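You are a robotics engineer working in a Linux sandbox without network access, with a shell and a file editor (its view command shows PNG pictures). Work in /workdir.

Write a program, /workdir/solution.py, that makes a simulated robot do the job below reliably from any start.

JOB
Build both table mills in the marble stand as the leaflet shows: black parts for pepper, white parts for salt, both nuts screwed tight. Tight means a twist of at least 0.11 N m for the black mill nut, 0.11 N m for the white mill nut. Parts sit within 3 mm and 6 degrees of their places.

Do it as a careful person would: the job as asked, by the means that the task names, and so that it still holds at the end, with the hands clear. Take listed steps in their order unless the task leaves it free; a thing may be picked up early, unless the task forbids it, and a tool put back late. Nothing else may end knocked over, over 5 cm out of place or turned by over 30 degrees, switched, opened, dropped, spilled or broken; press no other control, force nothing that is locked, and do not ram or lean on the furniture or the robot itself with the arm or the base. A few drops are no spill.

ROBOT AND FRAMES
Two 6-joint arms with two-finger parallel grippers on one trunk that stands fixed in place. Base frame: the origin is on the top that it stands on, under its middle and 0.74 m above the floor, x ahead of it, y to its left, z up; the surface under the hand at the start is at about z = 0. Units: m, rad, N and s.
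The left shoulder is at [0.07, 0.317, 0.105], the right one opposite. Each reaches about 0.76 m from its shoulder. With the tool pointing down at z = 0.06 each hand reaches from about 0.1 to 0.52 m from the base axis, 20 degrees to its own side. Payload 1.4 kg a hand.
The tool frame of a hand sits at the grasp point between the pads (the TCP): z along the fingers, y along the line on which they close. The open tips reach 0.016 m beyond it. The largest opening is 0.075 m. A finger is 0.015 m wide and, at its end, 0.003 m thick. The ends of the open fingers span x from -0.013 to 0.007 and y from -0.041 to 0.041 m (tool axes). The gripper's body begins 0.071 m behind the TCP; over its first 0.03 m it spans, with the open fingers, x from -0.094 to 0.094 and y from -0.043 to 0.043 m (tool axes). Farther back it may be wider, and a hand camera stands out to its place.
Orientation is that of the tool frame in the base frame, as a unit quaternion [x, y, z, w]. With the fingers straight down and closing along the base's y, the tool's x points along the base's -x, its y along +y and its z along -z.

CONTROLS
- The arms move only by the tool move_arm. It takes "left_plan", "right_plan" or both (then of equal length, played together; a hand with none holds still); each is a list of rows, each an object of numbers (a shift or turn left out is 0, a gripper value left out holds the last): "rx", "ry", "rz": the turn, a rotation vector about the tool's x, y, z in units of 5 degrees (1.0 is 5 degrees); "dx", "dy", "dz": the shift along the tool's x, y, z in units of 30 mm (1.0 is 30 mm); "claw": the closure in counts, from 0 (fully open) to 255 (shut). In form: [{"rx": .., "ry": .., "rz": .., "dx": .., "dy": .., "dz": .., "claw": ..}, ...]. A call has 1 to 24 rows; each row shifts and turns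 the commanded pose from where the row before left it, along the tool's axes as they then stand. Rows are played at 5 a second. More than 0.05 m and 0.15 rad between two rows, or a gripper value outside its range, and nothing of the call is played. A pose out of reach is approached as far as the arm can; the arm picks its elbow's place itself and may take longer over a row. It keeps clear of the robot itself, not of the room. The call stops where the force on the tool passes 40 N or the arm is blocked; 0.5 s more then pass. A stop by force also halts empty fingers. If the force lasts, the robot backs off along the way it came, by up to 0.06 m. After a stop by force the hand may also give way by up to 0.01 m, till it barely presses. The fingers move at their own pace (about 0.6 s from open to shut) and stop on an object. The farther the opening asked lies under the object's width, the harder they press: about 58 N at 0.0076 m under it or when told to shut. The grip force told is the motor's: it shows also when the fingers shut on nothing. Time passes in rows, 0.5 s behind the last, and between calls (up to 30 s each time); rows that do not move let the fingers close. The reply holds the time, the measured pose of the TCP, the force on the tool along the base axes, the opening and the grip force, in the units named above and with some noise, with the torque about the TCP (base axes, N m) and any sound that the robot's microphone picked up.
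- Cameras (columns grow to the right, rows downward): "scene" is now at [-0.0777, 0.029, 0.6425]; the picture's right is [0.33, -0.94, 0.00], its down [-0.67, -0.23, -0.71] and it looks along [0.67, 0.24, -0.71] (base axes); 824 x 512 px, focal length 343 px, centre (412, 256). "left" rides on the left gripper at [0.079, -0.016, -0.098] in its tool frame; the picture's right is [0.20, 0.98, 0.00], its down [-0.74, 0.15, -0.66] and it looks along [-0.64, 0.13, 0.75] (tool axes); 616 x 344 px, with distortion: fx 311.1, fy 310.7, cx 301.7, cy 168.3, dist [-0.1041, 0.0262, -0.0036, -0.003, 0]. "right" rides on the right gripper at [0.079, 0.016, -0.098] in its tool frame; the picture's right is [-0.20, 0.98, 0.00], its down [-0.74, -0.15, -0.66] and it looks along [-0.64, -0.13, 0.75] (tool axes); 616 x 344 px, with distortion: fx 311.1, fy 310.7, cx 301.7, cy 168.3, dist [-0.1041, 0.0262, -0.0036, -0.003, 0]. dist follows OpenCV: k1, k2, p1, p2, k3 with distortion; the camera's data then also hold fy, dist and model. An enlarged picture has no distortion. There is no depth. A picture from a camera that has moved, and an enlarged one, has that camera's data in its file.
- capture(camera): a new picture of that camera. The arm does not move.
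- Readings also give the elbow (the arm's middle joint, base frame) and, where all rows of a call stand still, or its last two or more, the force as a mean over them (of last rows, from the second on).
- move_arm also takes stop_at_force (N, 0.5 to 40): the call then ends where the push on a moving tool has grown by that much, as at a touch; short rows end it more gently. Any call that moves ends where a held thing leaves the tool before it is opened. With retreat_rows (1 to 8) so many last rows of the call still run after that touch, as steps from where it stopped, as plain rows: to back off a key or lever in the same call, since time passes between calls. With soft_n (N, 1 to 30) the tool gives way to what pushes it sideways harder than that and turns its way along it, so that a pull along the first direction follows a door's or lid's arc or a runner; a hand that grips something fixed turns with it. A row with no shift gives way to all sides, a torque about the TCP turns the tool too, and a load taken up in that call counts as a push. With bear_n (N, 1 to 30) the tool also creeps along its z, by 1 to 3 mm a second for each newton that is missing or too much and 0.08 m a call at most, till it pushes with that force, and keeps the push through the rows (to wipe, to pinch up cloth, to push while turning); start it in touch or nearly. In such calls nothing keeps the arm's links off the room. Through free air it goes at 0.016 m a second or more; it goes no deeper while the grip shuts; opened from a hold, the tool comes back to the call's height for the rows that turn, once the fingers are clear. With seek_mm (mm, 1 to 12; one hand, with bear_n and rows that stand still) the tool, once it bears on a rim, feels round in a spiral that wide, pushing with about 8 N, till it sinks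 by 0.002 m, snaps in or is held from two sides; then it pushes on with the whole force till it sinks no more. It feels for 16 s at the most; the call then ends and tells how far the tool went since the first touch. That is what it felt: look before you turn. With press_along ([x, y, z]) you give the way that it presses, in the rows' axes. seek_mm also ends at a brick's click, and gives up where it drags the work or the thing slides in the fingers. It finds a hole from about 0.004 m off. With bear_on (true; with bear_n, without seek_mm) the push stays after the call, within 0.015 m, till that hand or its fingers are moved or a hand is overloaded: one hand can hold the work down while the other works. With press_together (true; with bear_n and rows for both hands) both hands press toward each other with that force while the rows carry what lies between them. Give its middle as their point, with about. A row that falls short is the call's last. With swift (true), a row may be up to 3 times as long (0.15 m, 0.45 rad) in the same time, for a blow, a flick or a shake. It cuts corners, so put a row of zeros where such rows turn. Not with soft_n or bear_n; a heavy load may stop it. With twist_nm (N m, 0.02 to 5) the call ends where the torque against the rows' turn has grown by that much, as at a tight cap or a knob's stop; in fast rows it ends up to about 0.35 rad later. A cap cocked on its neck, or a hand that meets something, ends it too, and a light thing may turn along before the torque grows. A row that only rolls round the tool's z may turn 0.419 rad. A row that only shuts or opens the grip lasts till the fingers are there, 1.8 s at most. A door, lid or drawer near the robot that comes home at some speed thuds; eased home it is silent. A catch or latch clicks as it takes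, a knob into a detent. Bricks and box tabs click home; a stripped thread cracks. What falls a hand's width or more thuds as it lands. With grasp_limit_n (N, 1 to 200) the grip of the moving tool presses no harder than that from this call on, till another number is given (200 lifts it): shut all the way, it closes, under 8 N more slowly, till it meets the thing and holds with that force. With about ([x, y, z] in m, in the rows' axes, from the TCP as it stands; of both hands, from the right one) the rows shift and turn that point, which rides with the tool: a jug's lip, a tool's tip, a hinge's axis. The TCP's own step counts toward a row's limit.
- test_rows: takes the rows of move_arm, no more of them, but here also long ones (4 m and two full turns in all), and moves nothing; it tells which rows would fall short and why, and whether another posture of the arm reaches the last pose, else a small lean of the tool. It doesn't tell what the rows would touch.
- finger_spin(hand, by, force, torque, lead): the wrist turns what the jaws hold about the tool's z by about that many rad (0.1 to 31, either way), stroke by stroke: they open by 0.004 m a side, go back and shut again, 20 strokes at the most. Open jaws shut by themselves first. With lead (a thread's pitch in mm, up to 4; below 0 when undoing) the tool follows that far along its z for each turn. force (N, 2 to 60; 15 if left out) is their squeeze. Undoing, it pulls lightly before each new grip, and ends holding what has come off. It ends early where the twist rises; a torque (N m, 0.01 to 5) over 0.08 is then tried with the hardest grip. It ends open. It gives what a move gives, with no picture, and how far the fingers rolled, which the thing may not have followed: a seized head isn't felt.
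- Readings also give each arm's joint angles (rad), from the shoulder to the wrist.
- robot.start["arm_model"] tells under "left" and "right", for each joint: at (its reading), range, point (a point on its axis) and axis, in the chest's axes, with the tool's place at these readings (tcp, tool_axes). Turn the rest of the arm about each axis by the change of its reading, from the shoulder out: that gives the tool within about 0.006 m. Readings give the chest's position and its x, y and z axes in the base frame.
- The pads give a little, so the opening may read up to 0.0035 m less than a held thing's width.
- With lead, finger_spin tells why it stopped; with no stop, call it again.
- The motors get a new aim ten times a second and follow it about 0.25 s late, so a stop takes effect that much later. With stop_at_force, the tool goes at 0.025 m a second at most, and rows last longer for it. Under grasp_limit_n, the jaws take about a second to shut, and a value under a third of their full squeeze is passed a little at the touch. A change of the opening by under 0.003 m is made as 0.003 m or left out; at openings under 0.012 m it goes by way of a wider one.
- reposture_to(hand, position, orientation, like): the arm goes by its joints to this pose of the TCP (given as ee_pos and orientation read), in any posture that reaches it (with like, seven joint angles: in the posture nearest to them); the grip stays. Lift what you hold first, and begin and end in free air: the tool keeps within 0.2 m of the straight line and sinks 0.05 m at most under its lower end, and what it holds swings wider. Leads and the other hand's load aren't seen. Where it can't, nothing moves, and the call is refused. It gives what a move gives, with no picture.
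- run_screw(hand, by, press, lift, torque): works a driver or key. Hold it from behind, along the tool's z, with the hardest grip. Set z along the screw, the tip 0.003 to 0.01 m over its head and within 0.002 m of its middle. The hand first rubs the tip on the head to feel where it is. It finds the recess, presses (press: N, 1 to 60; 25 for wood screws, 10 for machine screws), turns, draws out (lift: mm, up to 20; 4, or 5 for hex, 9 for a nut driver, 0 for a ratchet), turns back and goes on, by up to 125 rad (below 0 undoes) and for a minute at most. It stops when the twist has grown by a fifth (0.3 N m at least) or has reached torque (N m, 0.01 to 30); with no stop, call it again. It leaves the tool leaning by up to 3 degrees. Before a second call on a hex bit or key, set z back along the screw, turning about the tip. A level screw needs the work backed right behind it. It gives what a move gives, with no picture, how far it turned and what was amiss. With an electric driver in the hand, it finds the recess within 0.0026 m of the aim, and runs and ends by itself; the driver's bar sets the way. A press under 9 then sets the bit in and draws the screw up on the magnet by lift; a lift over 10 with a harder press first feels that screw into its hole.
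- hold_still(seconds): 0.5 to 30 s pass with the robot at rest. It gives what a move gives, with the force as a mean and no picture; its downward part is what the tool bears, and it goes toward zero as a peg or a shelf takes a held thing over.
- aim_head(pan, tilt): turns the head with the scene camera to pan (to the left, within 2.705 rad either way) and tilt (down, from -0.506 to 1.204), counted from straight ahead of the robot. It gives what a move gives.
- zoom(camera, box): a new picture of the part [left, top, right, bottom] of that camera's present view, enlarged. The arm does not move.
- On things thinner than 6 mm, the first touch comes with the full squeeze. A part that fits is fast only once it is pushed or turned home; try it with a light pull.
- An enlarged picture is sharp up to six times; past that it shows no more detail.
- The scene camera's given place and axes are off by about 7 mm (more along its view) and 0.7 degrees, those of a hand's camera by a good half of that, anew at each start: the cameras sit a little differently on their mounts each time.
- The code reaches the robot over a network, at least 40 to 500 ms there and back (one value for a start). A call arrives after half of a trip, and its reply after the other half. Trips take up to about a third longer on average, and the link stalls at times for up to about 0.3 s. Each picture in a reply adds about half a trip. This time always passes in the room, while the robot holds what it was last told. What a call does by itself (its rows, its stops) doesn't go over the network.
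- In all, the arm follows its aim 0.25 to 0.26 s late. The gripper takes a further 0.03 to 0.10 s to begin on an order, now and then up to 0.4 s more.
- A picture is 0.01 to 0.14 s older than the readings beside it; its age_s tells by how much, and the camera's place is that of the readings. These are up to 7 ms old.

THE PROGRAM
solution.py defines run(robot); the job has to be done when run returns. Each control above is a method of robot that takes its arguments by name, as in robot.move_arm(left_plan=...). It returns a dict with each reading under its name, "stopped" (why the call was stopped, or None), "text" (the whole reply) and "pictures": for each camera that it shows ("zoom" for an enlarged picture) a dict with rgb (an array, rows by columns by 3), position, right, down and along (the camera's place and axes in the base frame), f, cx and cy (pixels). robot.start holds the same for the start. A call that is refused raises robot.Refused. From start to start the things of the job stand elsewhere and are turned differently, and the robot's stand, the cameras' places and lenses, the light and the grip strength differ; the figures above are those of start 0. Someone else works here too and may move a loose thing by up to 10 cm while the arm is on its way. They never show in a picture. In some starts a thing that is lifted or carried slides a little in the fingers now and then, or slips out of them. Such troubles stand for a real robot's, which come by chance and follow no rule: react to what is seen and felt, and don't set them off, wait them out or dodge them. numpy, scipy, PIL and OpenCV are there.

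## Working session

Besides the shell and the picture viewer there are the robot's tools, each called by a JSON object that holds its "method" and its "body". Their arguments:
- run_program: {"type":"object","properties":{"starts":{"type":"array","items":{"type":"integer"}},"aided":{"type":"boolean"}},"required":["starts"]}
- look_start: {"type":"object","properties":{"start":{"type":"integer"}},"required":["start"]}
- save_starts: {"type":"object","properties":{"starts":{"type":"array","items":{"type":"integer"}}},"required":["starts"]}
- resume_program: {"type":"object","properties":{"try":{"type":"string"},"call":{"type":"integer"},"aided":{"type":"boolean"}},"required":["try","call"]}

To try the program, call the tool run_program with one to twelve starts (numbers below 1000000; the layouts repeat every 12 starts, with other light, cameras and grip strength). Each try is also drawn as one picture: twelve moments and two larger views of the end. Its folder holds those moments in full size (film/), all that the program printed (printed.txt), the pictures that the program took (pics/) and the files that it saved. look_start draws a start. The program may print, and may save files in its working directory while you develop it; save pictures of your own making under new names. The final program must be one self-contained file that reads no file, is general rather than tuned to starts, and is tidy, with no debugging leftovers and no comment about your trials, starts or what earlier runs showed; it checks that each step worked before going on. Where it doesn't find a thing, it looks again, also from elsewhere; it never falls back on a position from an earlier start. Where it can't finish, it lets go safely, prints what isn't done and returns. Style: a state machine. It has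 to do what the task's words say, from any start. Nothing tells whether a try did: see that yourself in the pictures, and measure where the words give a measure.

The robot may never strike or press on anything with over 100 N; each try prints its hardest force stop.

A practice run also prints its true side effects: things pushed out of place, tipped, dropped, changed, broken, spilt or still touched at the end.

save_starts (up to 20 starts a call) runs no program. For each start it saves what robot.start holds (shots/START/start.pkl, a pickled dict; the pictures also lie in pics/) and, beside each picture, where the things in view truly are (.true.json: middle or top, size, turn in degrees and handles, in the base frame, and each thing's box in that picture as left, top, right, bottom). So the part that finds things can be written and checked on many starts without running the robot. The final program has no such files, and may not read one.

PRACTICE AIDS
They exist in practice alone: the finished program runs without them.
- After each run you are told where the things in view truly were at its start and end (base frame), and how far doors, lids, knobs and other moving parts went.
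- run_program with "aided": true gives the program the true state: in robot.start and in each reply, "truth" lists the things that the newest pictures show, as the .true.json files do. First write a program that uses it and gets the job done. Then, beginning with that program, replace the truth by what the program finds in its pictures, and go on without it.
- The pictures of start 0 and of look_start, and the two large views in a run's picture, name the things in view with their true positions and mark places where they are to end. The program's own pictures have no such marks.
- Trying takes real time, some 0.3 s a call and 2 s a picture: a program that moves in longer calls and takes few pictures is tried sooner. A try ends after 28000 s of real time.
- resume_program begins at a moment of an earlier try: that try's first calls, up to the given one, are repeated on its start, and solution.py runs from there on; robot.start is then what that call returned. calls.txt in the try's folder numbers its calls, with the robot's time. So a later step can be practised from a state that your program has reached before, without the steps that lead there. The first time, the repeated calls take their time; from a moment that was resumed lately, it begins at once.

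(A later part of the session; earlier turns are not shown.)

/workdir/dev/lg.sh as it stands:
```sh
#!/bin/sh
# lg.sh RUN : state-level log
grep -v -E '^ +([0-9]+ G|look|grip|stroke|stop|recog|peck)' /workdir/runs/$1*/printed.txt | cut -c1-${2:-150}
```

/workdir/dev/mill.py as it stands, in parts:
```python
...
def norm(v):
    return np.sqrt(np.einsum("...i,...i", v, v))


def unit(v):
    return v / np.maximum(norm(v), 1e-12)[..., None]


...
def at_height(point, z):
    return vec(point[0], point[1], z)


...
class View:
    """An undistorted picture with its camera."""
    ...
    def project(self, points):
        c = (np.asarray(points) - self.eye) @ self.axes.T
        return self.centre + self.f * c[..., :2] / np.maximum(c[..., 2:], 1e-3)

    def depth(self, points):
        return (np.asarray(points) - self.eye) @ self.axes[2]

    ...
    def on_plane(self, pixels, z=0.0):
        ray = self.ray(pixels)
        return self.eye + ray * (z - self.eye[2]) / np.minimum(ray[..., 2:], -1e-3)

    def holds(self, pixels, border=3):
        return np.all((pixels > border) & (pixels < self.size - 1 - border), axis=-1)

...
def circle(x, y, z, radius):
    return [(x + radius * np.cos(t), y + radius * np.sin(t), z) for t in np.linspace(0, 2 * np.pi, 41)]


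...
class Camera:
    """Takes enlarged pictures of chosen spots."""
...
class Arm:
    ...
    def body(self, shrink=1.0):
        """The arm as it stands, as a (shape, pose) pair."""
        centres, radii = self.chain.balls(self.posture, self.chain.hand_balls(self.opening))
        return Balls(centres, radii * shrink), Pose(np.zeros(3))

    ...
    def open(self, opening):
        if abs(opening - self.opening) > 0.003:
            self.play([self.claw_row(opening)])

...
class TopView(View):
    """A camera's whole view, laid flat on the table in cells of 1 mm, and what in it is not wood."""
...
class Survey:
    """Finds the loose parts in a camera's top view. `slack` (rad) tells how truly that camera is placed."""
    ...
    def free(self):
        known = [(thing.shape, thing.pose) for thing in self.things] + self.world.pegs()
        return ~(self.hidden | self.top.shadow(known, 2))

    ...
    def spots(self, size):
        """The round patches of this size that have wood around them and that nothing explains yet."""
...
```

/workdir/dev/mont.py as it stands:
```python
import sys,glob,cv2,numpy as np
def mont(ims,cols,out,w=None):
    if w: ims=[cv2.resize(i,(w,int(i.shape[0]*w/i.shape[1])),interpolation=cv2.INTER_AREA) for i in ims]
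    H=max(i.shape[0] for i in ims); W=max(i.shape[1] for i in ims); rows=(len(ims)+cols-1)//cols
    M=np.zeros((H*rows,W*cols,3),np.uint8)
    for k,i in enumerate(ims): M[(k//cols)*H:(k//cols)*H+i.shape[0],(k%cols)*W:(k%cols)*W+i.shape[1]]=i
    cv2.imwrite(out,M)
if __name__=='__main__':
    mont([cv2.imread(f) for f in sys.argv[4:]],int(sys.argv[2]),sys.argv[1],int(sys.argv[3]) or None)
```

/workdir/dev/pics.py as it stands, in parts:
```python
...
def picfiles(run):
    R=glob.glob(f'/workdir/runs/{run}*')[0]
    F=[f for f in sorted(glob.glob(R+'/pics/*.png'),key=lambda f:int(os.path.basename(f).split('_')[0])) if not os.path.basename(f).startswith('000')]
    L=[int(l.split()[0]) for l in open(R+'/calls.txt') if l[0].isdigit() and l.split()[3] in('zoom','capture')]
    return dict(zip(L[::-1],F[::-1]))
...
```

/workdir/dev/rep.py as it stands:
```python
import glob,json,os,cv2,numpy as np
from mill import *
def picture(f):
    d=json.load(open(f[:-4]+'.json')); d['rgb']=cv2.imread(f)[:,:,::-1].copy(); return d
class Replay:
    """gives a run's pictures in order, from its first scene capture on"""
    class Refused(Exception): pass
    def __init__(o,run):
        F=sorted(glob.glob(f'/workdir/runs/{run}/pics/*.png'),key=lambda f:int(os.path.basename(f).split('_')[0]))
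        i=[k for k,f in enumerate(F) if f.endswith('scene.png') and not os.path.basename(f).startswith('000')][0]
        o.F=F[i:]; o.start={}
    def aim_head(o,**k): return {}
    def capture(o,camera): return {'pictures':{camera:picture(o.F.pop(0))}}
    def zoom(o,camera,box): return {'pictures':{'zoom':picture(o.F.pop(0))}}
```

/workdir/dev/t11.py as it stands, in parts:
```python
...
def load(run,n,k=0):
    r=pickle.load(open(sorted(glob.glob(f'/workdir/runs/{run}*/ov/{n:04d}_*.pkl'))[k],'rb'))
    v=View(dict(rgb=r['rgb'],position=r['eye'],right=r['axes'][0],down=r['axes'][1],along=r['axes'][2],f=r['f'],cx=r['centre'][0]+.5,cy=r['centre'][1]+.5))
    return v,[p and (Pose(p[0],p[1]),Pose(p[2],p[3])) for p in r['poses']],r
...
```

{"method": "run_program", "body": {"starts": [2,4,6,8], "aided": true}}

```text
start 2: the program ran to its end; ended at 1415 s after 1700 calls; force stops 0; side effects: none; picture: runs/020_start2/film.png
truly, at the start (base frame, m): marble mill stand middle [0.304, 0.42, 0.013], turned -92.0 degrees; peppercorn jar middle [0.406, 0.322, 0.074], turned -6.0 degrees; mill spring middle [0.357, 0.159, 0.008], turned -17.0 degrees; black grinding ring middle [0.275, 0.624, 0.012], turned -71.0 degrees; black grinding cone middle [0.127, 0.495, 0.01], turned -115.0 degrees; steel mill crown middle [0.31, 0.053, 0.025], turned -144.0 degrees; rock salt jar middle [0.137, -0.029, 0.074], turned 165.0 degrees; mill spring middle [0.56, 0.514, 0.008], turned 93.0 degrees; white grinding ring middle [0.35, 0.582, 0.012], turned -179.0 degrees; white grinding cone middle [0.393, 0.078, 0.01], turned -159.0 degrees; steel mill crown middle [0.338, 0.236, 0.025], turned 138.0 degrees; white mill nut middle [0.414, 0.225, 0.009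], turned 76.0 degrees; red crossbar middle [0.35, -0.25, 0.021], turned 0.0 degrees; black thumb nut middle [0.415, -0.38, 0.009], turned -180.0 degrees; bar rest middle [0.35, -0.205, 0.007], turned 0.0 degrees; funnel bridge middle [0.35, -0.165, 0.018], turned 0.0 degrees
truly, at the end (base frame, m): marble mill stand middle [0.304, 0.42, 0.013], turned -92.0 degrees; peppercorn jar middle [0.313, 0.474, 0.086], turned 12.0 degrees; black grinding ring middle [0.275, 0.624, 0.012], turned -71.0 degrees; black grinding cone middle [0.127, 0.495, 0.01], turned -115.0 degrees; steel mill crown middle [0.31, 0.053, 0.025], turned -144.0 degrees; rock salt jar middle [0.312, 0.364, 0.086], turned -117.0 degrees; mill spring middle [0.56, 0.514, 0.008], turned 93.0 degrees; white grinding ring middle [0.35, 0.582, 0.012], turned -179.0 degrees; white grinding cone middle [0.393, 0.078, 0.01], turned -159.0 degrees; steel mill crown middle [0.338, 0.236, 0.025], turned 138.0 degrees; black mill nut middle [0.124, 0.354, 0.009], turned -143.0 degrees; white mill nut middle [0.414, 0.225, 0.009], turned 76.0 degrees; mill parts board middle [0.195, 0.385, 0.01], turned -90.0 degrees; funnel bridge middle [0.35, -0.165, 0.018], turned 0.0 degrees; bar rest middle [0.35, -0.205, 0.007], turned 0.0 degrees; red crossbar middle [0.35, -0.25, 0.021], turned 0.0 degrees
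  search 1093 True 234 -> 228 ['black ring', 'white ring'] 3.4
    search 1103 True 228 -> 225 ['black ring', 'white ring'] 1.5
    search 1119 True 225 -> 222 ['black ring', 'white ring'] 2.2
    search 1133 True 222 -> 217 ['black ring', 'white ring'] 1.8
    search 1148 True 217 -> 191 ['black ring', 'white ring'] 2.0
    search 1172 True 191 -> 188 ['black ring', 'white ring'] 2.2
    search 1190 True 188 -> 184 ['black ring', 'white ring'] 1.7
    search 1211 True 184 -> 182 ['black ring', 'white ring'] 2.0
    search 1227 True 182 -> 125 ['black ring', 'white ring'] 1.9
    search 1239 True 125 -> 89 ['black ring', 'white ring'] 1.4
    search 1249 True 89 -> 81 ['black ring', 'white ring'] 1.6
    search 1262 True 81 -> 81 ['black ring', 'white ring'] 1.9
    search 1275 True 81 -> 80 ['black ring', 'white ring'] 1.4
    search 1288 True 80 -> 78 ['black ring', 'white ring'] 1.2
    search 1304 True 78 -> 77 ['black ring', 'white ring'] 1.5
    search 1316 True 77 -> 68 ['black ring', 'white ring'] 1.8
    search 1330 True 68 -> 67 ['black ring', 'white ring'] 1.9
    search 1353 True 67 -> 62 ['black ring', 'white ring'] 3.0
    search 1364 True 62 -> 61 ['black ring', 'white ring'] 1.5
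    search 1364 False 61 -> 61 ['black ring', 'white ring'] 0.1
search: a steel spring is nowhere to be seen
[1364 t1161 cpu182] RECOVER
[1364 t1161 cpu182] SURVEY
    stand [305.1 420.5] -92.0 lack [('nut', 'black'), ('spring', 'steel')] clutter 9 crs0.83 crs0.85 cow0.83 nuw0.94 cob0.83 rib0.93 riw0.97
[1392 t1176 cpu191] SEARCH
    search 1415 True 833 -> 770 ['black ring', 'white ring'] 2.7
    search 1436 True 770 -> 630 ['black ring', 'white ring'] 2.5
    search 1458 True 630 -> 599 ['black ring', 'white ring'] 3.0
    search 1482 True 599 -> 482 ['black ring', 'white ring'] 3.2
    search 1505 True 482 -> 419 ['black ring', 'white ring'] 2.9
    search 1524 True 419 -> 353 ['black ring', 'white ring'] 2.7
    search 1552 True 353 -> 320 ['black ring', 'white ring'] 3.2
    search 1569 True 320 -> 283 ['black ring', 'white ring'] 2.5
    search 1587 True 283 -> 269 ['black ring', 'white ring'] 2.4
    search 1609 True 269 -> 261 ['black ring', 'white ring'] 2.8
    search 1622 True 261 -> 248 ['black ring', 'white ring'] 2.0
    search 1639 True 248 -> 234 ['black ring', 'white ring'] 2.5
    search 1669 True 234 -> 225 ['black ring', 'white ring'] 3.7
    search 1686 True 225 -> 210 ['black ring', 'white ring'] 2.3
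RuntimeError('cap')
[1701 t1409 cpu231] END

start 4: the program ran to its end; ended at 1179 s after 915 calls; force stops 0; side effects: none; picture: runs/020_start4/film.png
truly, at the start (base frame, m): marble mill stand middle [0.338, 0.267, 0.013], turned -91.0 degrees; peppercorn jar middle [0.152, 0.009, 0.074], turned -17.0 degrees; mill spring middle [0.327, 0.04, 0.008], turned 61.0 degrees; black grinding ring middle [0.466, 0.256, 0.012], turned 56.0 degrees; black grinding cone middle [0.435, 0.351, 0.01], turned -29.0 degrees; steel mill crown middle [0.226, -0.203, 0.025], turned -3.0 degrees; rock salt jar middle [0.461, -0.208, 0.074], turned -94.0 degrees; mill spring middle [0.411, 0.414, 0.008], turned -139.0 degrees; white grinding ring middle [0.157, 0.236, 0.012], turned 41.0 degrees; steel mill crown middle [0.402, 0.102, 0.025], turned 177.0 degrees; black mill nut middle [0.31, 0.421, 0.009], turned -99.0 degrees; white mill nut middle [0.492, 0.396, 0.009], turned -48.0 degrees; funnel bridge middle [0.4, -0.315, 0.018], turned 0.0 degrees; bar rest middle [0.4, -0.355, 0.007], turned 0.0 degrees; red crossbar middle [0.4, -0.4, 0.021], turned 0.0 degrees; mill parts board middle [0.245, 0.235, 0.01], turned -90.0 degrees
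truly, at the end (base frame, m): marble mill stand middle [0.338, 0.267, 0.013], turned -91.0 degrees; peppercorn jar middle [0.348, 0.323, 0.086], turned 52.0 degrees; black grinding ring middle [0.348, 0.323, 0.12], turned -4.0 degrees; black grinding cone middle [0.348, 0.324, 0.134], turned 21.0 degrees; steel mill crown middle [0.348, 0.324, 0.127], turned 59.0 degrees; rock salt jar middle [0.347, 0.213, 0.086], turned -8.0 degrees; mill spring middle [0.346, 0.213, 0.116], turned 175.0 degrees; steel mill crown middle [0.347, 0.213, 0.127], turned 175.0 degrees; black mill nut middle [0.348, 0.323, 0.16], turned -134.0 degrees; white mill nut middle [0.347, 0.213, 0.16], turned -38.0 degrees
5   0.    0. ]  l[ -0.7  -0.4 142.3]0.77/0.77
    stroke 860 141.83 0 False 1.6 [-0.5 -0.2 -0.6] [0.0, -0.02, -0.02] [('b', 174.0, 52.0), ('w', 296.0, -2.0)]
      861 G [ -0.   -0.1 141.4] 0.4 true [  0.    0.  141.5   0.    0. ]  l[ -0.7  -0.5 142. ]0.79/0.79
    stroke 862 141.44 0 False 1.6 [-1.6 -0.2 -0.2] [0.01, 0.01, -0.01] [('b', 174.0, 52.0), ('w', 211.0, -3.0)]
      863 G [ -0.1   0.  141.2] 0.3 true [  0.    0.  141.5   0.    0. ]  l[ -0.7  -0.3 141.6]0.76/0.74
    stroke 865 141.22 0 False 1.6 [ 0.1  0.9 -0.9] [-0.04, -0.01, -0.06] [('b', 174.0, 52.0), ('w', 125.0, -3.0)]
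      866 G [ -0.1   0.  140.9] 0.3 true [  0.    0.  141.5   0.    0. ]  l[ -0.7  -0.3 141.4]0.79/0.73
    stroke 869 140.95 13 0 1.6 [-1.6  0.4  3.3] [-0.17, -0.07, 0.01] [('b', 174.0, 52.0), ('w', 39.0, -3.0)]
      872 G [ -0.1   0.1 140.8] 0.3 true [  0.    0.  140.5   0.    0. ]  l[ -0.7  -0.3 141.2]0.75/0.73
    stroke 876 140.76 13 0 1.59 [-0.6  0.2  3.2] [-0.2, -0.06, 0.0] [('b', 174.0, 52.0), ('w', 309.0, -4.0)]
      879 G [ -0.1   0.1 140.4] 0.2 true [  0.    0.  140.5   0.    0. ]  l[ -0.9  -0.3 141. ]0.79/0.73
    stroke 883 140.42 14 0 1.6 [-2.4  0.   2. ] [-0.14, -0.08, 0.02] [('b', 174.0, 52.0), ('w', 219.0, -5.0)]
      886 G [  0.1  -0.2 140.1] 0.3 true [  0.    0.  140.5   0.    0. ]  l[ -0.7  -0.8 140.7]0.76/0.71
    stroke 890 140.11 14 0 1.59 [-2.4  0.   2.7] [-0.13, -0.05, 0.01] [('b', 174.0, 52.0), ('w', 130.0, -6.0)]
      893 G [ -0.   -0.1 139.9] 0.2 true [  0.    0.  140.5   0.    0. ]  l[ -1.1  -0.8 140.6]0.77/0.69
      stop 896 row 22 : the torque grew by the am [-0.1  1.3  3.9]
    stroke 896 139.86 15 0 1.28 [-0.1  1.3  3.9] [0.06, -0.1, -0.08] [('b', 174.0, 52.0), ('w', 40.0, -6.0)]
      899 G [ -0.   -0.1 139.8] 0.4 true [  0.    0.  139.5   0.    0. ]  l[ -0.6  -0.4 140.2]0.78/0.73
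      901 G [  0.   -0.2 139.8] 0.2 true [  0.    0.  139.5   0.    0. ]  l[ -0.7  -0.7 140.3]0.78/0.67
      stop 903 row 10 : the torque grew by the am [-1.9  0.2  1. ]
    stroke 903 139.79 15 1 0.28 [-1.9  0.2  1. ] [0.01, -0.08, -0.01] [('b', 174.0, 52.0), ('w', 330.0, -6.0)]
      906 G [ -0.   -0.1 139.7] 0.2 true [  0.    0.  139.5   0.    0. ]  l[ -0.9  -0.7 140.4]0.78/0.70
      stop 909 row 8 : the torque grew by the amo [-0.7  0.4  0.6]
    stroke 909 139.74 15 2 0.07 [-0.7  0.4  0.6] [0.04, -0.05, -0.03] [('b', 174.0, 52.0), ('w', 329.0, -8.0)]
the nut of the salt mill is tight
[913 t1178 cpu113] INSPECT
both mills are built
[915 t1178 cpu113] END

start 6: the program ran to its end; ended at 1364 s after 1350 calls; force stops 0; side effects: none; picture: runs/020_start6/film.png
truly, at the start (base frame, m): marble mill stand middle [0.395, 0.281, 0.013], turned 92.0 degrees; peppercorn jar middle [0.456, -0.12, 0.074], turned 90.0 degrees; mill spring middle [0.238, 0.095, 0.017], turned -112.0 degrees; black grinding ring middle [0.436, -0.045, 0.012], turned 68.0 degrees; black grinding cone middle [0.125, 0.014, 0.01], turned -112.0 degrees; steel mill crown middle [0.493, -0.294, 0.025], turned 43.0 degrees; rock salt jar middle [0.276, -0.214, 0.074], turned 151.0 degrees; mill spring middle [0.483, 0.184, 0.008], turned 120.0 degrees; white grinding ring middle [0.524, 0.258, 0.012], turned 119.0 degrees; white grinding cone middle [0.105, 0.143, 0.01], turned 12.0 degrees; steel mill crown middle [0.326, 0.047, 0.025], turned 95.0 degrees; black mill nut middle [0.138, 0.237, 0.009], turned -56.0 degrees; white mill nut middle [0.263, -0.009, 0.009], turned -8.0 degrees; funnel bridge middle [0.4, -0.415, 0.018], turned 0.0 degrees; bar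 rest middle [0.4, -0.455, 0.007], turned 0.0 degrees; mill parts board middle [0.256, 0.184, 0.01], turned -91.0 degrees
truly, at the end (base frame, m): marble mill stand middle [0.395, 0.281, 0.013], turned 92.0 degrees; peppercorn jar middle [0.39, 0.227, 0.086], turned 116.0 degrees; black grinding ring middle [0.391, 0.226, 0.12], turned 91.0 degrees; black grinding cone middle [0.39, 0.227, 0.134], turned -32.0 degrees; steel mill crown middle [0.399, -0.204, 0.027], turned 72.0 degrees; rock salt jar middle [0.386, 0.337, 0.086], turned -143.0 degrees; mill spring middle [0.387, 0.336, 0.116], turned 135.0 degrees; white grinding ring middle [0.387, 0.336, 0.12], turned 79.0 degrees; steel mill crown middle [0.386, 0.336, 0.127], turned 152.0 degrees; black mill nut middle [0.138, 0.237, 0.009], turned -56.0 degrees; white mill nut middle [0.263, -0.009, 0.009], turned -8.0 degrees
1.1
    search 1103 True 79 -> 75 ['white nut', 'black nut'] 1.4
    search 1109 True 75 -> 67 ['white nut', 'black nut'] 1.4
    search 1117 True 67 -> 64 ['white nut', 'black nut'] 1.7
    search 1125 True 64 -> 39 ['white nut', 'black nut'] 1.4
    search 1130 True 39 -> 33 ['white nut', 'black nut'] 0.9
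    search 1130 False 33 -> 33 ['white nut', 'black nut'] 0.1
search: a steel crown is nowhere to be seen
[1130 t1136 cpu211] RECOVER
[1130 t1136 cpu211] SURVEY
    stand [397.3 282.2] 92.0 lack [('crown', 'steel')] clutter 10 nuw0.87 nub0.85
[1152 t1149 cpu221] SEARCH
    search 1157 True 498 -> 400 ['white nut', 'black nut'] 1.1
    search 1164 True 400 -> 319 ['white nut', 'black nut'] 1.6
    search 1171 True 319 -> 290 ['white nut', 'black nut'] 1.5
    search 1180 True 290 -> 263 ['white nut', 'black nut'] 2.2
    search 1189 True 263 -> 238 ['white nut', 'black nut'] 1.9
    search 1195 True 238 -> 224 ['white nut', 'black nut'] 1.3
    search 1202 True 224 -> 198 ['white nut', 'black nut'] 1.6
    search 1217 True 198 -> 190 ['white nut', 'black nut'] 3.3
    search 1222 True 190 -> 178 ['white nut', 'black nut'] 1.1
    search 1229 True 178 -> 174 ['white nut', 'black nut'] 1.5
    search 1235 True 174 -> 135 ['white nut', 'black nut'] 1.1
    search 1241 True 135 -> 131 ['white nut', 'black nut'] 1.3
    search 1246 True 131 -> 124 ['white nut', 'black nut'] 1.1
    search 1253 True 124 -> 115 ['white nut', 'black nut'] 1.7
    search 1259 True 115 -> 110 ['white nut', 'black nut'] 1.1
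    search 1265 True 110 -> 77 ['white nut', 'black nut'] 1.2
    search 1273 True 77 -> 55 ['white nut', 'black nut'] 1.6
    search 1282 True 55 -> 54 ['white nut', 'black nut'] 1.8
    search 1294 True 54 -> 54 ['white nut', 'black nut'] 3.0
    search 1300 True 54 -> 51 ['white nut', 'black nut'] 1.3
    search 1308 True 51 -> 47 ['white nut', 'black nut'] 1.6
    search 1315 True 47 -> 46 ['white nut', 'black nut'] 1.7
    search 1321 True 46 -> 31 ['white nut', 'black nut'] 1.4
    search 1330 True 31 -> 30 ['white nut', 'black nut'] 1.9
    search 1336 True 30 -> 27 ['white nut', 'black nut'] 3.4
    search 1341 True 27 -> 26 ['white nut', 'black nut'] 1.1
    search 1348 True 26 -> 25 ['white nut', 'black nut'] 1.3
    search 1348 False 25 -> 25 ['white nut', 'black nut'] 0.1
search: a steel crown is nowhere to be seen
[1348 t1353 cpu266] GIVE_UP
not done: the pepper mill lacks its crown, nut
not done: the salt mill lacks its nut
[1350 t1364 cpu266] END

start 8: the program ran to its end; ended at 1404 s after 1064 calls; force stops 0; side effects: none; picture: runs/020_start8/film.png
truly, at the start (base frame, m): marble mill stand middle [0.412, 0.259, 0.013], turned -122.0 degrees; peppercorn jar middle [0.455, -0.009, 0.074], turned -128.0 degrees; mill spring middle [0.27, 0.062, 0.006], turned 26.0 degrees; black grinding ring middle [0.216, 0.347, 0.012], turned -115.0 degrees; black grinding cone middle [0.571, 0.346, 0.01], turned 92.0 degrees; steel mill crown middle [0.46, -0.116, 0.025], turned 2.0 degrees; rock salt jar middle [0.146, -0.013, 0.074], turned 91.0 degrees; mill spring middle [0.184, 0.26, 0.017], turned -70.0 degrees; white grinding ring middle [0.275, 0.412, 0.012], turned -28.0 degrees; white grinding cone middle [0.185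, -0.191, 0.01], turned -79.0 degrees; steel mill crown middle [0.244, -0.291, 0.025], turned -5.0 degrees; black mill nut middle [0.385, 0.08, 0.009], turned -74.0 degrees; white mill nut middle [0.326, -0.057, 0.009], turned -21.0 degrees; funnel bridge middle [0.4, -0.365, 0.018], turned 0.0 degrees; bar rest middle [0.4, -0.405, 0.007], turned 0.0 degrees; red crossbar middle [0.4, -0.45, 0.021], turned 0.0 degrees
truly, at the end (base frame, m): marble mill stand middle [0.413, 0.259, 0.013], turned -122.0 degrees; peppercorn jar middle [0.45, 0.302, 0.086], turned -119.0 degrees; black grinding cone middle [0.45, 0.302, 0.134], turned 79.0 degrees; steel mill crown middle [0.45, 0.301, 0.127], turned 11.0 degrees; rock salt jar middle [0.393, 0.208, 0.086], turned 93.0 degrees; steel mill crown middle [0.393, 0.208, 0.127], turned -1.0 degrees; black mill nut middle [0.45, 0.302, 0.16], turned -54.0 degrees; white mill nut middle [0.393, 0.208, 0.16], turned -32.0 degrees

      1005 G [ -0.2   0.1 141.4] 0.4 true [  0.    0.  141.5   0.    0. ]  l[ -1.2  -0.3 142.2]0.80/0.83
    stroke 1007 141.45 0 False 1.58 [-0.6  0.9 -1.3] [-0.04, 0.02, -0.04] [('b', 65.0, -119.0), ('w', 162.0, 102.0)]
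      1008 G [ -0.2   0.1 141.2] 0.4 true [  0.    0.  141.5   0.    0. ]  l[ -0.7  -0.1 141.6]0.81/0.79
    stroke 1009 141.19 0 False 1.58 [-1.5  1.1 -1.8] [-0.03, -0.05, -0.01] [('b', 65.0, -119.0), ('w', 78.0, 101.0)]
      1010 G [ -0.2   0.2 141. ] 0.5 true [  0.    0.  141.5   0.    0. ]  l[ -0.8   0.1 141.4]0.79/0.80
    stroke 1014 140.96 13 0 1.59 [-2.6  0.5  2.9] [-0.07, -0.09, -0.01] [('b', 65.0, -119.0), ('w', 353.0, 101.0)]
      1017 G [ -0.1   0.1 140.7] 0.6 true [  0.    0.  141.5   0.    0. ]  l[ -0.7  -0.1 141.1]0.79/0.80
    stroke 1021 140.72 13 0 1.59 [-3.4  1.1  1.2] [-0.06, -0.06, -0.03] [('b', 65.0, -119.0), ('w', 262.0, 100.0)]
      1024 G [ -0.1   0.1 140.5] 0.5 true [  0.    0.  140.5   0.    0. ]  l[ -0.8  -0.2 141. ]0.80/0.79
    stroke 1028 140.48 14 0 1.58 [-2.4 -0.1  2.5] [-0.11, -0.01, 0.05] [('b', 65.0, -119.0), ('w', 171.0, 99.0)]
      1031 G [ -0.   -0.1 140.3] 0.3 true [  0.    0.  140.5   0.    0. ]  l[ -0.5  -0.3 140.6]0.81/0.72
    stroke 1035 140.29 14 0 1.59 [-2.3 -0.2  2.4] [-0.13, -0.03, 0.03] [('b', 65.0, -119.0), ('w', 80.0, 99.0)]
      1038 G [ -0.1   0.1 140. ] 0.3 true [  0.    0.  140.5   0.    0. ]  l[ -0.8  -0.2 140.6]0.80/0.74
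    stroke 1042 140.04 15 0 1.59 [-1.8  0.3  1. ] [-0.11, -0.13, 0.09] [('b', 65.0, -119.0), ('w', 349.0, 99.0)]
      1045 G [ -0.1   0.  139.8] 0.5 true [  0.    0.  140.5   0.    0. ]  l[ -0.4  -0.1 140. ]0.81/0.72
      stop 1047 row 11 : the torque grew by the am [-1.4 -0.3  2.4]
    stroke 1047 139.81 15 0 0.41 [-1.4 -0.3  2.4] [0.02, -0.09, -0.05] [('b', 65.0, -119.0), ('w', 260.0, 98.0)]
      1050 G [ -0.1   0.1 139.8] 0.4 true [  0.    0.  139.5   0.    0. ]  l[ -0.2   0.  139.9]0.80/0.70
      stop 1053 row 8 : the torque grew by the amo [-1.6 -0.8  0.3]
    stroke 1053 139.83 15 1 0.07 [-1.6 -0.8  0.3] [0.07, -0.01, -0.04] [('b', 65.0, -119.0), ('w', 242.0, 93.0)]
      1056 G [ -0.1   0.2 140. ] 0.6 true [  0.    0.  139.5   0.    0. ]  l[  0.5   0.5 139.5]0.80/0.71
      stop 1058 row 8 : the torque grew by the amo [-2.7 -0.6  2.1]
    stroke 1058 140.04 16 2 0.06 [-2.7 -0.6  2.1] [0.1, 0.0, -0.03] [('b', 65.0, -119.0), ('w', 237.0, 94.0)]
the nut of the salt mill is tight
[1062 t1402 cpu138] INSPECT
both mills are built
[1064 t1402 cpu138] END
```

```bash
cd /workdir/dev; python sm.py 020 | sed -E 's/(S[0-9]+ ){4,}/S.. /g' | cut -c1-330
```

```text
020_start2 jap:o/8e2.7 jas:o/6e0.9 spp:oxxo/10e0.4 S.. 
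   @193  search: a steel spring is nowhere to be seen
   S.. 
   @791  search: a steel spring is nowhere to be seen
   S.. 
   @1392  RuntimeError('cap')
   [1701 t1409 cpu231] END
020_start4 jap:o/5e0.4 jas:o/5e1.1 spp:oo/6e0.9 
   @232  shove steel spring
   sps:oo/7e0.4 rip:o/6e0.8 ris:o/7e0.4 cop:oo/6e0.4 cos:oo/7e0.5 crp:oo/8e0.6 crs:oxo/9e0.4 nup:o/7e0.9 tight(18+1.5,1.5,1.5,1.5,1.5,1.1,.16,.18 h139.65) nus:o/7e0.7 tight(19+1.6,1.5,1.6,1.5,1.2,.28,.07 h139.74) 
   @913  both mills are built
   [915 t1178 cpu113] END
020_start6 jas:o/4e2.0 jap:o/5e2.6 sps:oo/16e0.8 
   @213  deliver: the left arm stopped in row 6 (left hand): the held thing left the tool
   spp:oo/7e0.4 ris:xo/8e1.1 rip:o/7e0.8 cos:oo/7e1.5 cop:oxxo/8e1.7 crs:oo/8e0.7 
   @616  deliver: the right arm stopped in row 10 (right hand): the held thing left the tool
   S.. 
   @639  search: there is no free way for the left arm
   S.. 
   @791  search: a steel crown is nowhere to be seen
   S.. 
   @976  search: a steel crown is nowhere to be seen
   S.. 
   @1152  search: a steel crown is nowhere to be seen
   @1348  not done: the pepper mill lacks its crown, nut
   @1348  not done: the salt mill lacks its nut
   [1350 t1364 cpu266] END
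020_start8 jap:xo/10e0.6 jas:o/8e0.5 spp:oxxo/7e0.8 
   @334 xxxxoo the spring of the salt mill does not sit right
   @334  regrip: the steel spring was lost from sight
   @337  check: the spring is not seen at the salt mill
   sps:oo/20e0.5 rip:o/7e0.5 ris:o/7e0.3 cop:oo/6e0.4 cos:oo/6e0.8 crp:xoo/8e0.8 crs:oxo/9e0.7 nup:xo/8e0.7 tight(20+1.5,1.5,1.5,1.5,.17,.16 h139.94) nus:xo/8e0.8 tight(19+1.5,1.5,1.5,1.5,1.5,.41,.07,.06 h140.04) 
   @1062  both mills are built
   [1064 t1402 cpu138] END
```

```bash
cd /workdir/dev && sh lg.sh 020_start2 130 | sed -n 1,32p; cat pics.py; ls ../runs/020_start2/snap | tr '\n' ' '
```

```text
[2 t0 cpu0] WAKE
[15 t19 cpu1] SURVEY
    stand [305.  420.5] -92.0 lack [('nut', 'black'), ('spring', 'steel')] clutter 9 crs0.82 crs0.85 jaw0.90 cow0.82 nuw0.93 cob0.
[51 t19 cpu15] PICK left black jar [407.6 323.2  74. ]  lean 0.5
[67 t65 cpu16] DELIVER
the jar of the pepper mill is in place
[96 t94 cpu20] PICK left white jar [137.7 -28.9  74. ]  lean 0.5
[108 t110 cpu21] DELIVER
the jar of the salt mill is in place
[141 t152 cpu25] PICK left steel spring [358.4 159.3   8. ]  lean 0.35
[154 t170 cpu26] DELIVER
the spring of the pepper mill is in place
[193 t222 cpu31] SEARCH
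    search 220 True 839 -> 729 ['white ring', 'black ring'] 3.6
    search 252 True 729 -> 693 ['white ring', 'black ring'] 3.4
    search 270 True 693 -> 594 ['white ring', 'black ring'] 2.4
    search 297 True 594 -> 557 ['white ring', 'black ring'] 3.3
    search 309 True 557 -> 480 ['white ring', 'black ring'] 1.8
    search 331 True 480 -> 419 ['white ring', 'black ring'] 2.8
    search 366 True 419 -> 366 ['white ring', 'black ring'] 3.7
    search 386 True 366 -> 325 ['white ring', 'black ring'] 2.4
    search 400 True 325 -> 294 ['white ring', 'black ring'] 2.0
    search 416 True 294 -> 289 ['white ring', 'black ring'] 1.7
    search 432 True 289 -> 267 ['white ring', 'black ring'] 2.0
    search 439 True 267 -> 260 ['white ring', 'black ring'] 1.2
    search 450 True 260 -> 253 ['white ring', 'black ring'] 1.5
    search 466 True 253 -> 241 ['white ring', 'black ring'] 1.9
    search 489 True 241 -> 238 ['white ring', 'black ring'] 2.3
    search 506 True 238 -> 219 ['white ring', 'black ring'] 2.2
    search 517 True 219 -> 215 ['white ring', 'black ring'] 1.4
    search 530 True 215 -> 177 ['white ring', 'black ring'] 1.8
    search 545 True 177 -> 172 ['white ring', 'black ring'] 1.7
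"""pics.py RUN cols width calls... : raw pictures by call number"""
import sys,glob,cv2,os,json,numpy as np
from mont import mont
def picfiles(run):
    R=glob.glob(f'/workdir/runs/{run}*')[0]
    F=[f for f in sorted(glob.glob(R+'/pics/*.png'),key=lambda f:int(os.path.basename(f).split('_')[0])) if not os.path.basename(f).startswith('000')]
    L=[int(l.split()[0]) for l in open(R+'/calls.txt') if l[0].isdigit() and l.split()[3] in('zoom','capture')]
    return dict(zip(L[::-1],F[::-1]))
if __name__=='__main__':
    P=picfiles(sys.argv[1]); ims=[]
    for a in sys.argv[4:]:
        lo,hi=(a.split('-')*2)[:2]
        for n in range(int(lo),int(hi)+1):
            if n in P:
                im=(255*(cv2.imread(P[n])/255.)**(1/1.3)).astype(np.uint8); cv2.putText(im,str(n),(4,18),0,.7,(255,255,0),2); ims.append(cv2.resize(im,(824,512)) if im.shape[1]==824 else cv2.copyMakeBorder(cv2.resize(im,(824,460)),0,52,0,0,0))
    mont(ims,int(sys.argv[2]),'/tmp/a.png',int(sys.argv[3]) or None)
139.pkl 1391.pkl 191.pkl 50.pkl 790.pkl 94.pkl 
```

```bash
cd /workdir/dev && python pics.py 020_start2 3 560 192 217-220 249-252 && grep -n -E '^(19[0-9]|2[0-2][0-9]) ' ../runs/020_start2/calls.txt | cut -c1-60 | awk '{printf "%s %s %s| ",$1,$2,$4}'
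```

```text
190:190 213.0 zoom| 191:191 218.8 move_arm| 192:192 222.4 move_arm| 193:193 222.7 zoom| 194:194 229.0 move_arm| 195:195 229.2 zoom| 196:196 229.6 zoom| 197:197 230.1 zoom| 198:198 230.5 zoom| 199:199 231.8 zoom| 200:200 232.2 zoom| 201:201 232.6 zoom| 202:202 233.0 zoom| 203:203 233.4 zoom| 204:204 233.8 zoom| 205:205 234.2 zoom| 206:206 234.7 zoom| 207:207 235.1 zoom| 208:208 235.6 zoom| 209:209 235.9 zoom| 210:210 236.3 zoom| 211:211 236.7 zoom| 212:212 237.1 zoom| 213:213 237.6 zoom| 214:214 238.1 zoom| 215:215 238.5 zoom| 216:216 238.9 zoom| 217:217 239.3 zoom| 218:218 239.7 zoom| 219:219 240.1 zoom| 220:220 240.5 zoom| 221:221 247.8 move_arm| 222:222 249.4 move_arm| 223:223 249.6 zoom| 224:224 250.0 zoom| 225:225 250.4 zoom| 226:226 250.7 zoom| 227:227 251.9 zoom| 228:228 252.4 zoom| 229:229 252.8 zoom| 
```

View /tmp/a.png

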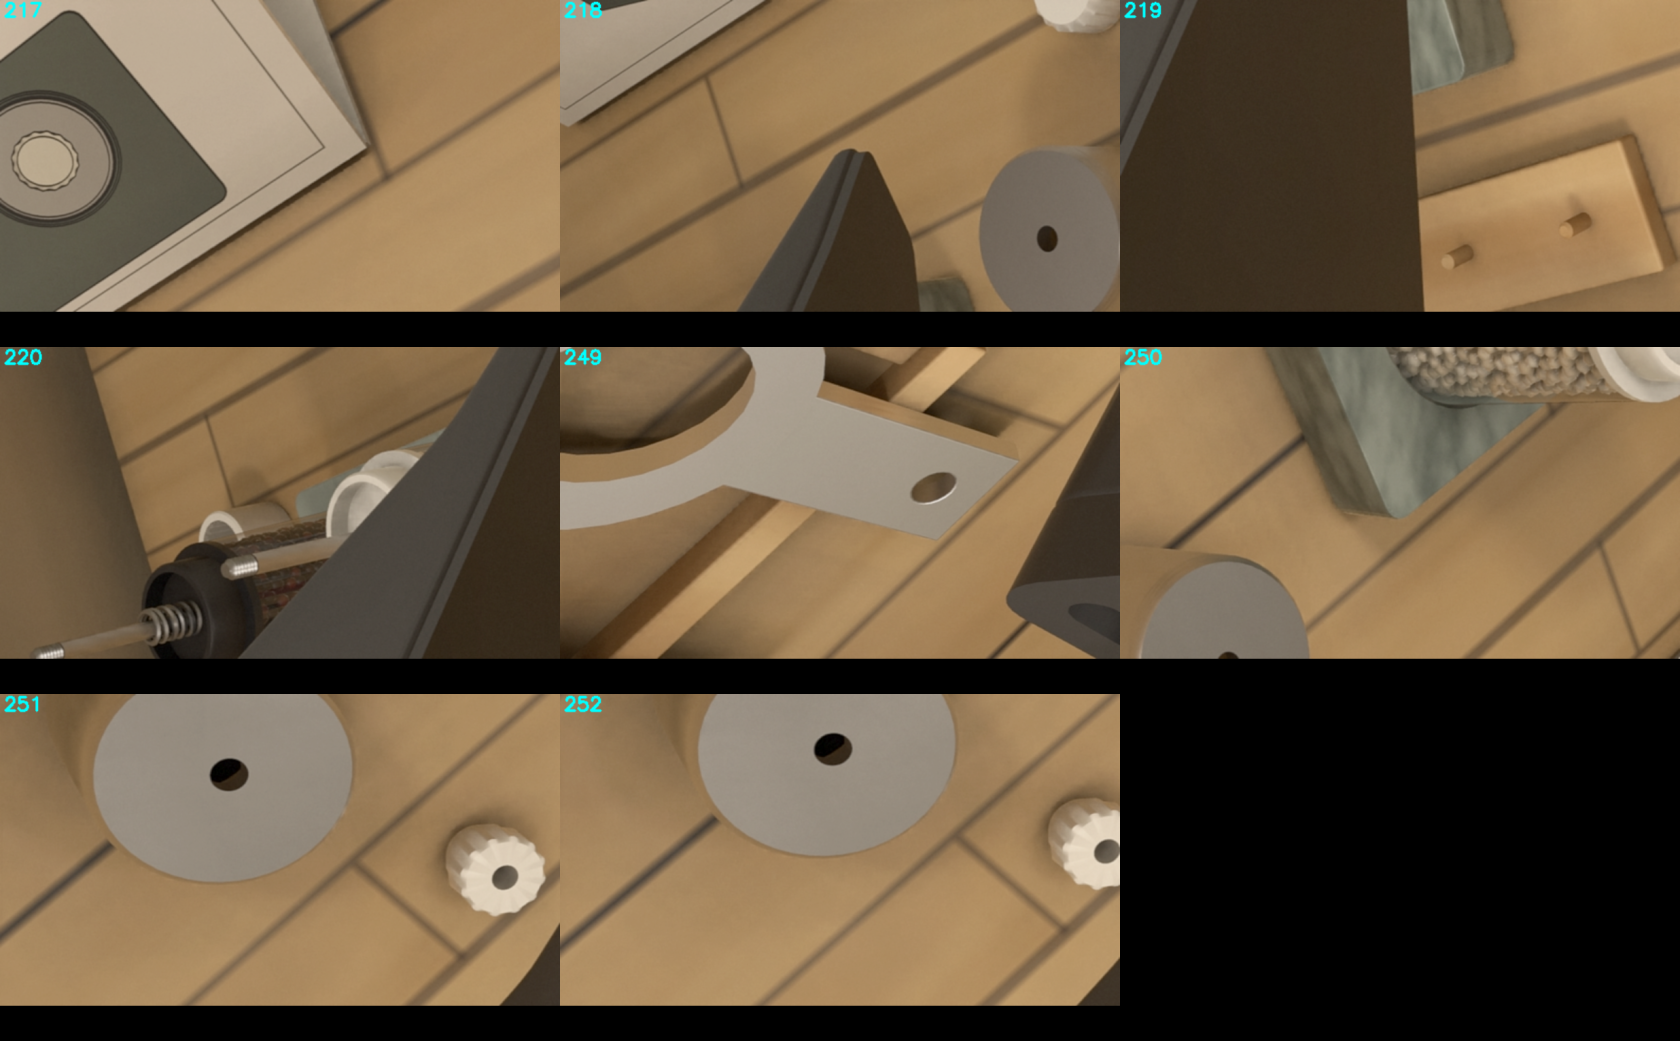

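```bash
cd /workdir/dev && cat > t18.py <<'E'
import sys,pickle,re,numpy as np,cv2,mill
from mill import *
from pics import picfiles
from rep import picture
from mont import mont
run=sys.argv[1]; P=picfiles(run); R=[l.split() for l in open(f'../runs/{run}/calls.txt') if l[0].isdigit()]
kind={int(r[0]):r[3] for r in R}
targets=eval(sys.argv[2]); lo,hi=int(sys.argv[3]),int(sys.argv[4]); ims=[]
for n in range(lo,hi):
    if kind[n-1]=='move_arm' and all(kind.get(n+k)=='zoom' for k in range(4)):
        for t in targets:
            for k in range(4):
                v=View(picture(P[n+k])); u=v.project(np.array(t))
                if v.holds(u,-5) and v.depth(np.array(t))>0:
                    im=cv2.getRectSubPix(v.rgb[:,:,::-1].astype(np.uint8),(240,240),tuple(map(float,u))); cv2.putText(im,f'{n} {t[0]} st{unit(v.eye-t)[2]:.2f}',(2,14),0,.5,(255,255,0)); cv2.circle(im,(120,120),2,(0,0,255)); ims.append(im)
mont(ims[:24],6,'/tmp/a.png',None)
E
python t18.py 020_start2 "[(.56,.514,.008),(.124,.354,.009)]" 193 790
```

```text
(no output)
```

View /tmp/a.png

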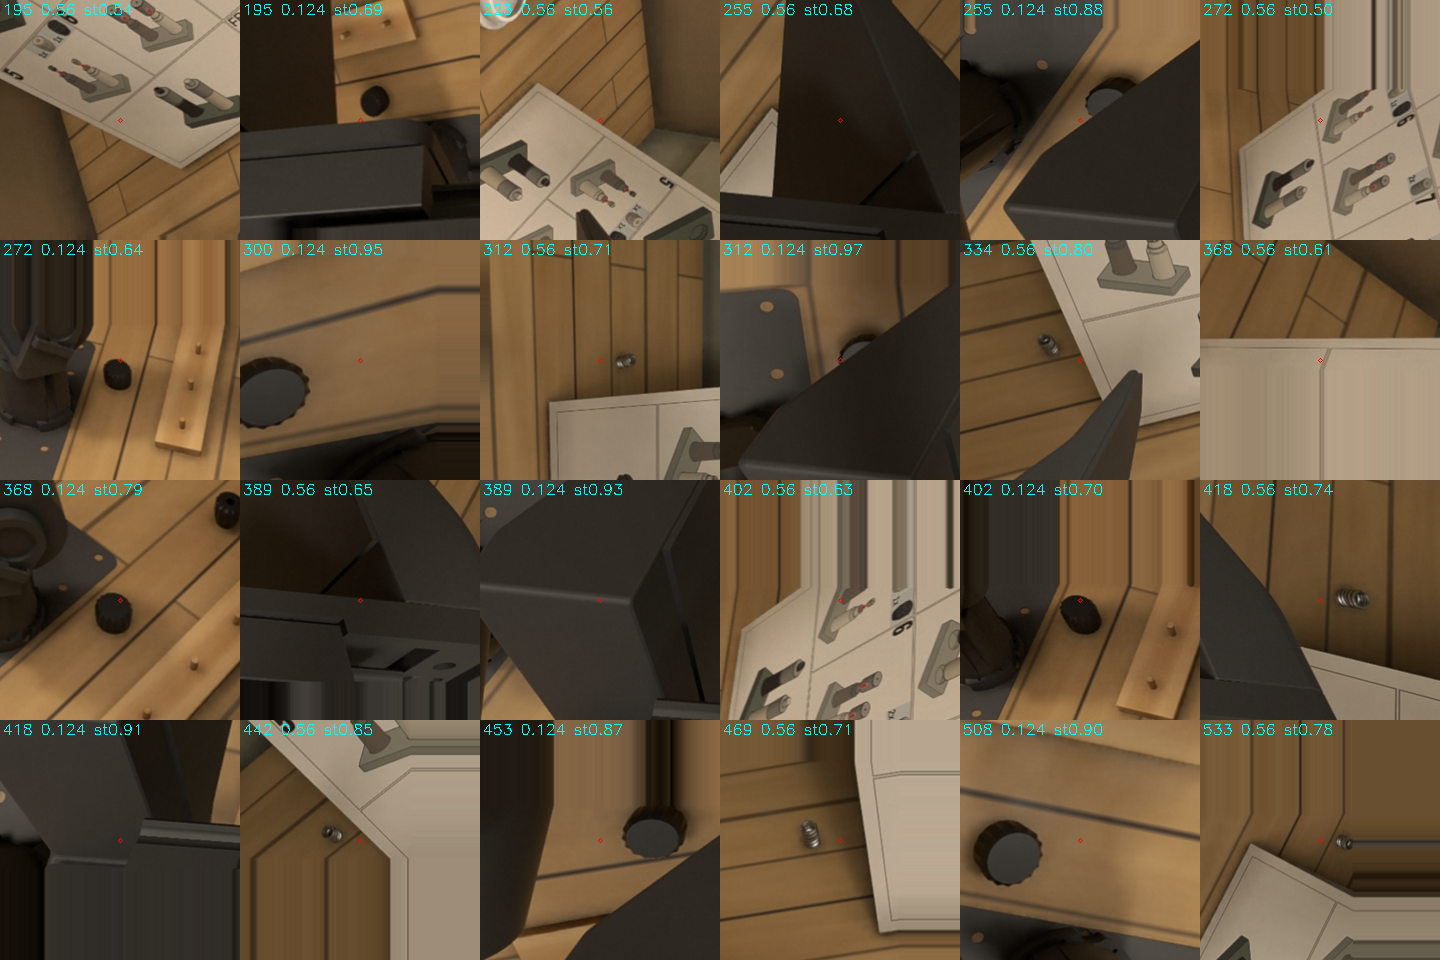

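```bash
cd /workdir/dev && cat > hc.py <<'E'
"""offline hand-camera survey from recorded tiles"""
import sys,pickle,re,numpy as np,cv2,mill
from mill import *
from pics import picfiles
from rep import picture
np.set_printoptions(precision=1,suppress=True,linewidth=170)
class Tiles:
    def __init__(o,pics):
        o.P=pics; o.n=0; V=[View(p) for p in pics]; o.k=round(len(pics)**.5); k=o.k
        o.M=np.vstack([np.hstack([pics[i*k+j]['rgb'] for i in range(k)]) for j in range(k)])
        o.whole=View(dict(pics[0],rgb=pics[0]['rgb'],f=pics[0]['f']/k,cx=pics[0]['cx']/k,cy=pics[0]['cy']/k))
    def nominal(o,p): return p
    look=Camera.look
    def enlarge(o,pixel,times):
        o.n+=1; half=o.whole.size/(2*np.clip(times,1,6)); m=np.clip(pixel,half,o.whole.size-half); l,t=(m-half)*o.k; z=np.clip(times,1,6)/o.k; p=o.P[0]
        A=np.float32([[z,0,-l*z+(z-1)/2],[0,z,-t*z+(z-1)/2]])
        return View(dict(p,rgb=cv2.warpAffine(o.M,A,tuple(o.whole.size.astype(int)),flags=cv2.INTER_CUBIC),f=p['f']*z,cx=(p['cx']-l)*z,cy=(p['cy']-t)*z))
def setup(run,snap,n,name='left'):
    P=picfiles(run); job=pickle.load(open(f'../runs/{run}/snap/{snap}.pkl','rb')); cam=Tiles([picture(P[n+k]) for k in range(4)])
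    arm=getattr(job.crew,name); c=arm.camera
    R=cam.whole.axes.T@(c.whole.axes@c.first_pose.R); p=cam.whole.eye-R@c.place
    job.crew.link.readings.update({name+'_ee_pos':p,name+'_orientation':Rotation.from_matrix(R).as_quat(),name+'_gripper_width':.075})
    return job,arm,cam
E
cat > t19.py <<'E'
from hc import *
from mont import mont
ims=[]
for n,t in((312,(.56,.514)),(334,(.56,.514)),(418,(.56,.514)),(469,(.56,.514)),(272,(.124,.354)),(368,(.124,.354)),(402,(.124,.354)),(508,(.124,.354))):
    job,arm,cam=setup('020_start2',191,n); w=job.world; top=TopView(cam,2); t=at_height(t,0)
    s=Survey(cam,top,w,[a.body(.85) for a in job.crew.arms],.06,lambda t:True); s.known=w.loose
    u=top.project(t); F=s.free()
    im=np.dstack([top.rgb[...,2],top.rgb[...,1],top.rgb[...,0]]).astype(np.uint8); im2=np.dstack([top.foreign*255,top.foreign*255,~F*160]).astype(np.uint8)
    ims+= [cv2.getRectSubPix(i,(240,240),tuple(map(float,u))) for i in(im,im2)]
    print(n,[(z,round(sp.promise,2),(top.on_plane(sp.cell)-t)[:2]*1000) for z in(19,9,4) for sp in s.spots(z) if norm(top.on_plane(sp.cell)-t)<.045],[len(s.spots(z)) for z in(19,9,4)])
mont(ims,6,'/tmp/a.png',None)
E
python t19.py
```

```text
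312 [(4, np.float32(1.69), array([30.5, -3.5]))] [1, 5, 6]
334 [(9, np.float32(1.28), array([28.5, 26.5])), (4, np.float32(1.73), array([22.5, 22.5]))] [5, 16, 15]
418 [(4, np.float32(1.82), array([28.5,  8.5])), (4, np.float32(1.73), array([12.5,  5.5]))] [0, 1, 8]
469 [(9, np.float32(1.43), array([22.5, 23.5])), (4, np.float32(1.86), array([27.5, 24.5])), (4, np.float32(1.72), array([ 9.5, 20.5]))] [2, 9, 8]
272 [] [6, 14, 6]
368 [] [3, 6, 5]
402 [(9, np.float32(1.7), array([-6.5,  0.5]))] [3, 10, 6]
508 [] [0, 0, 0]
```

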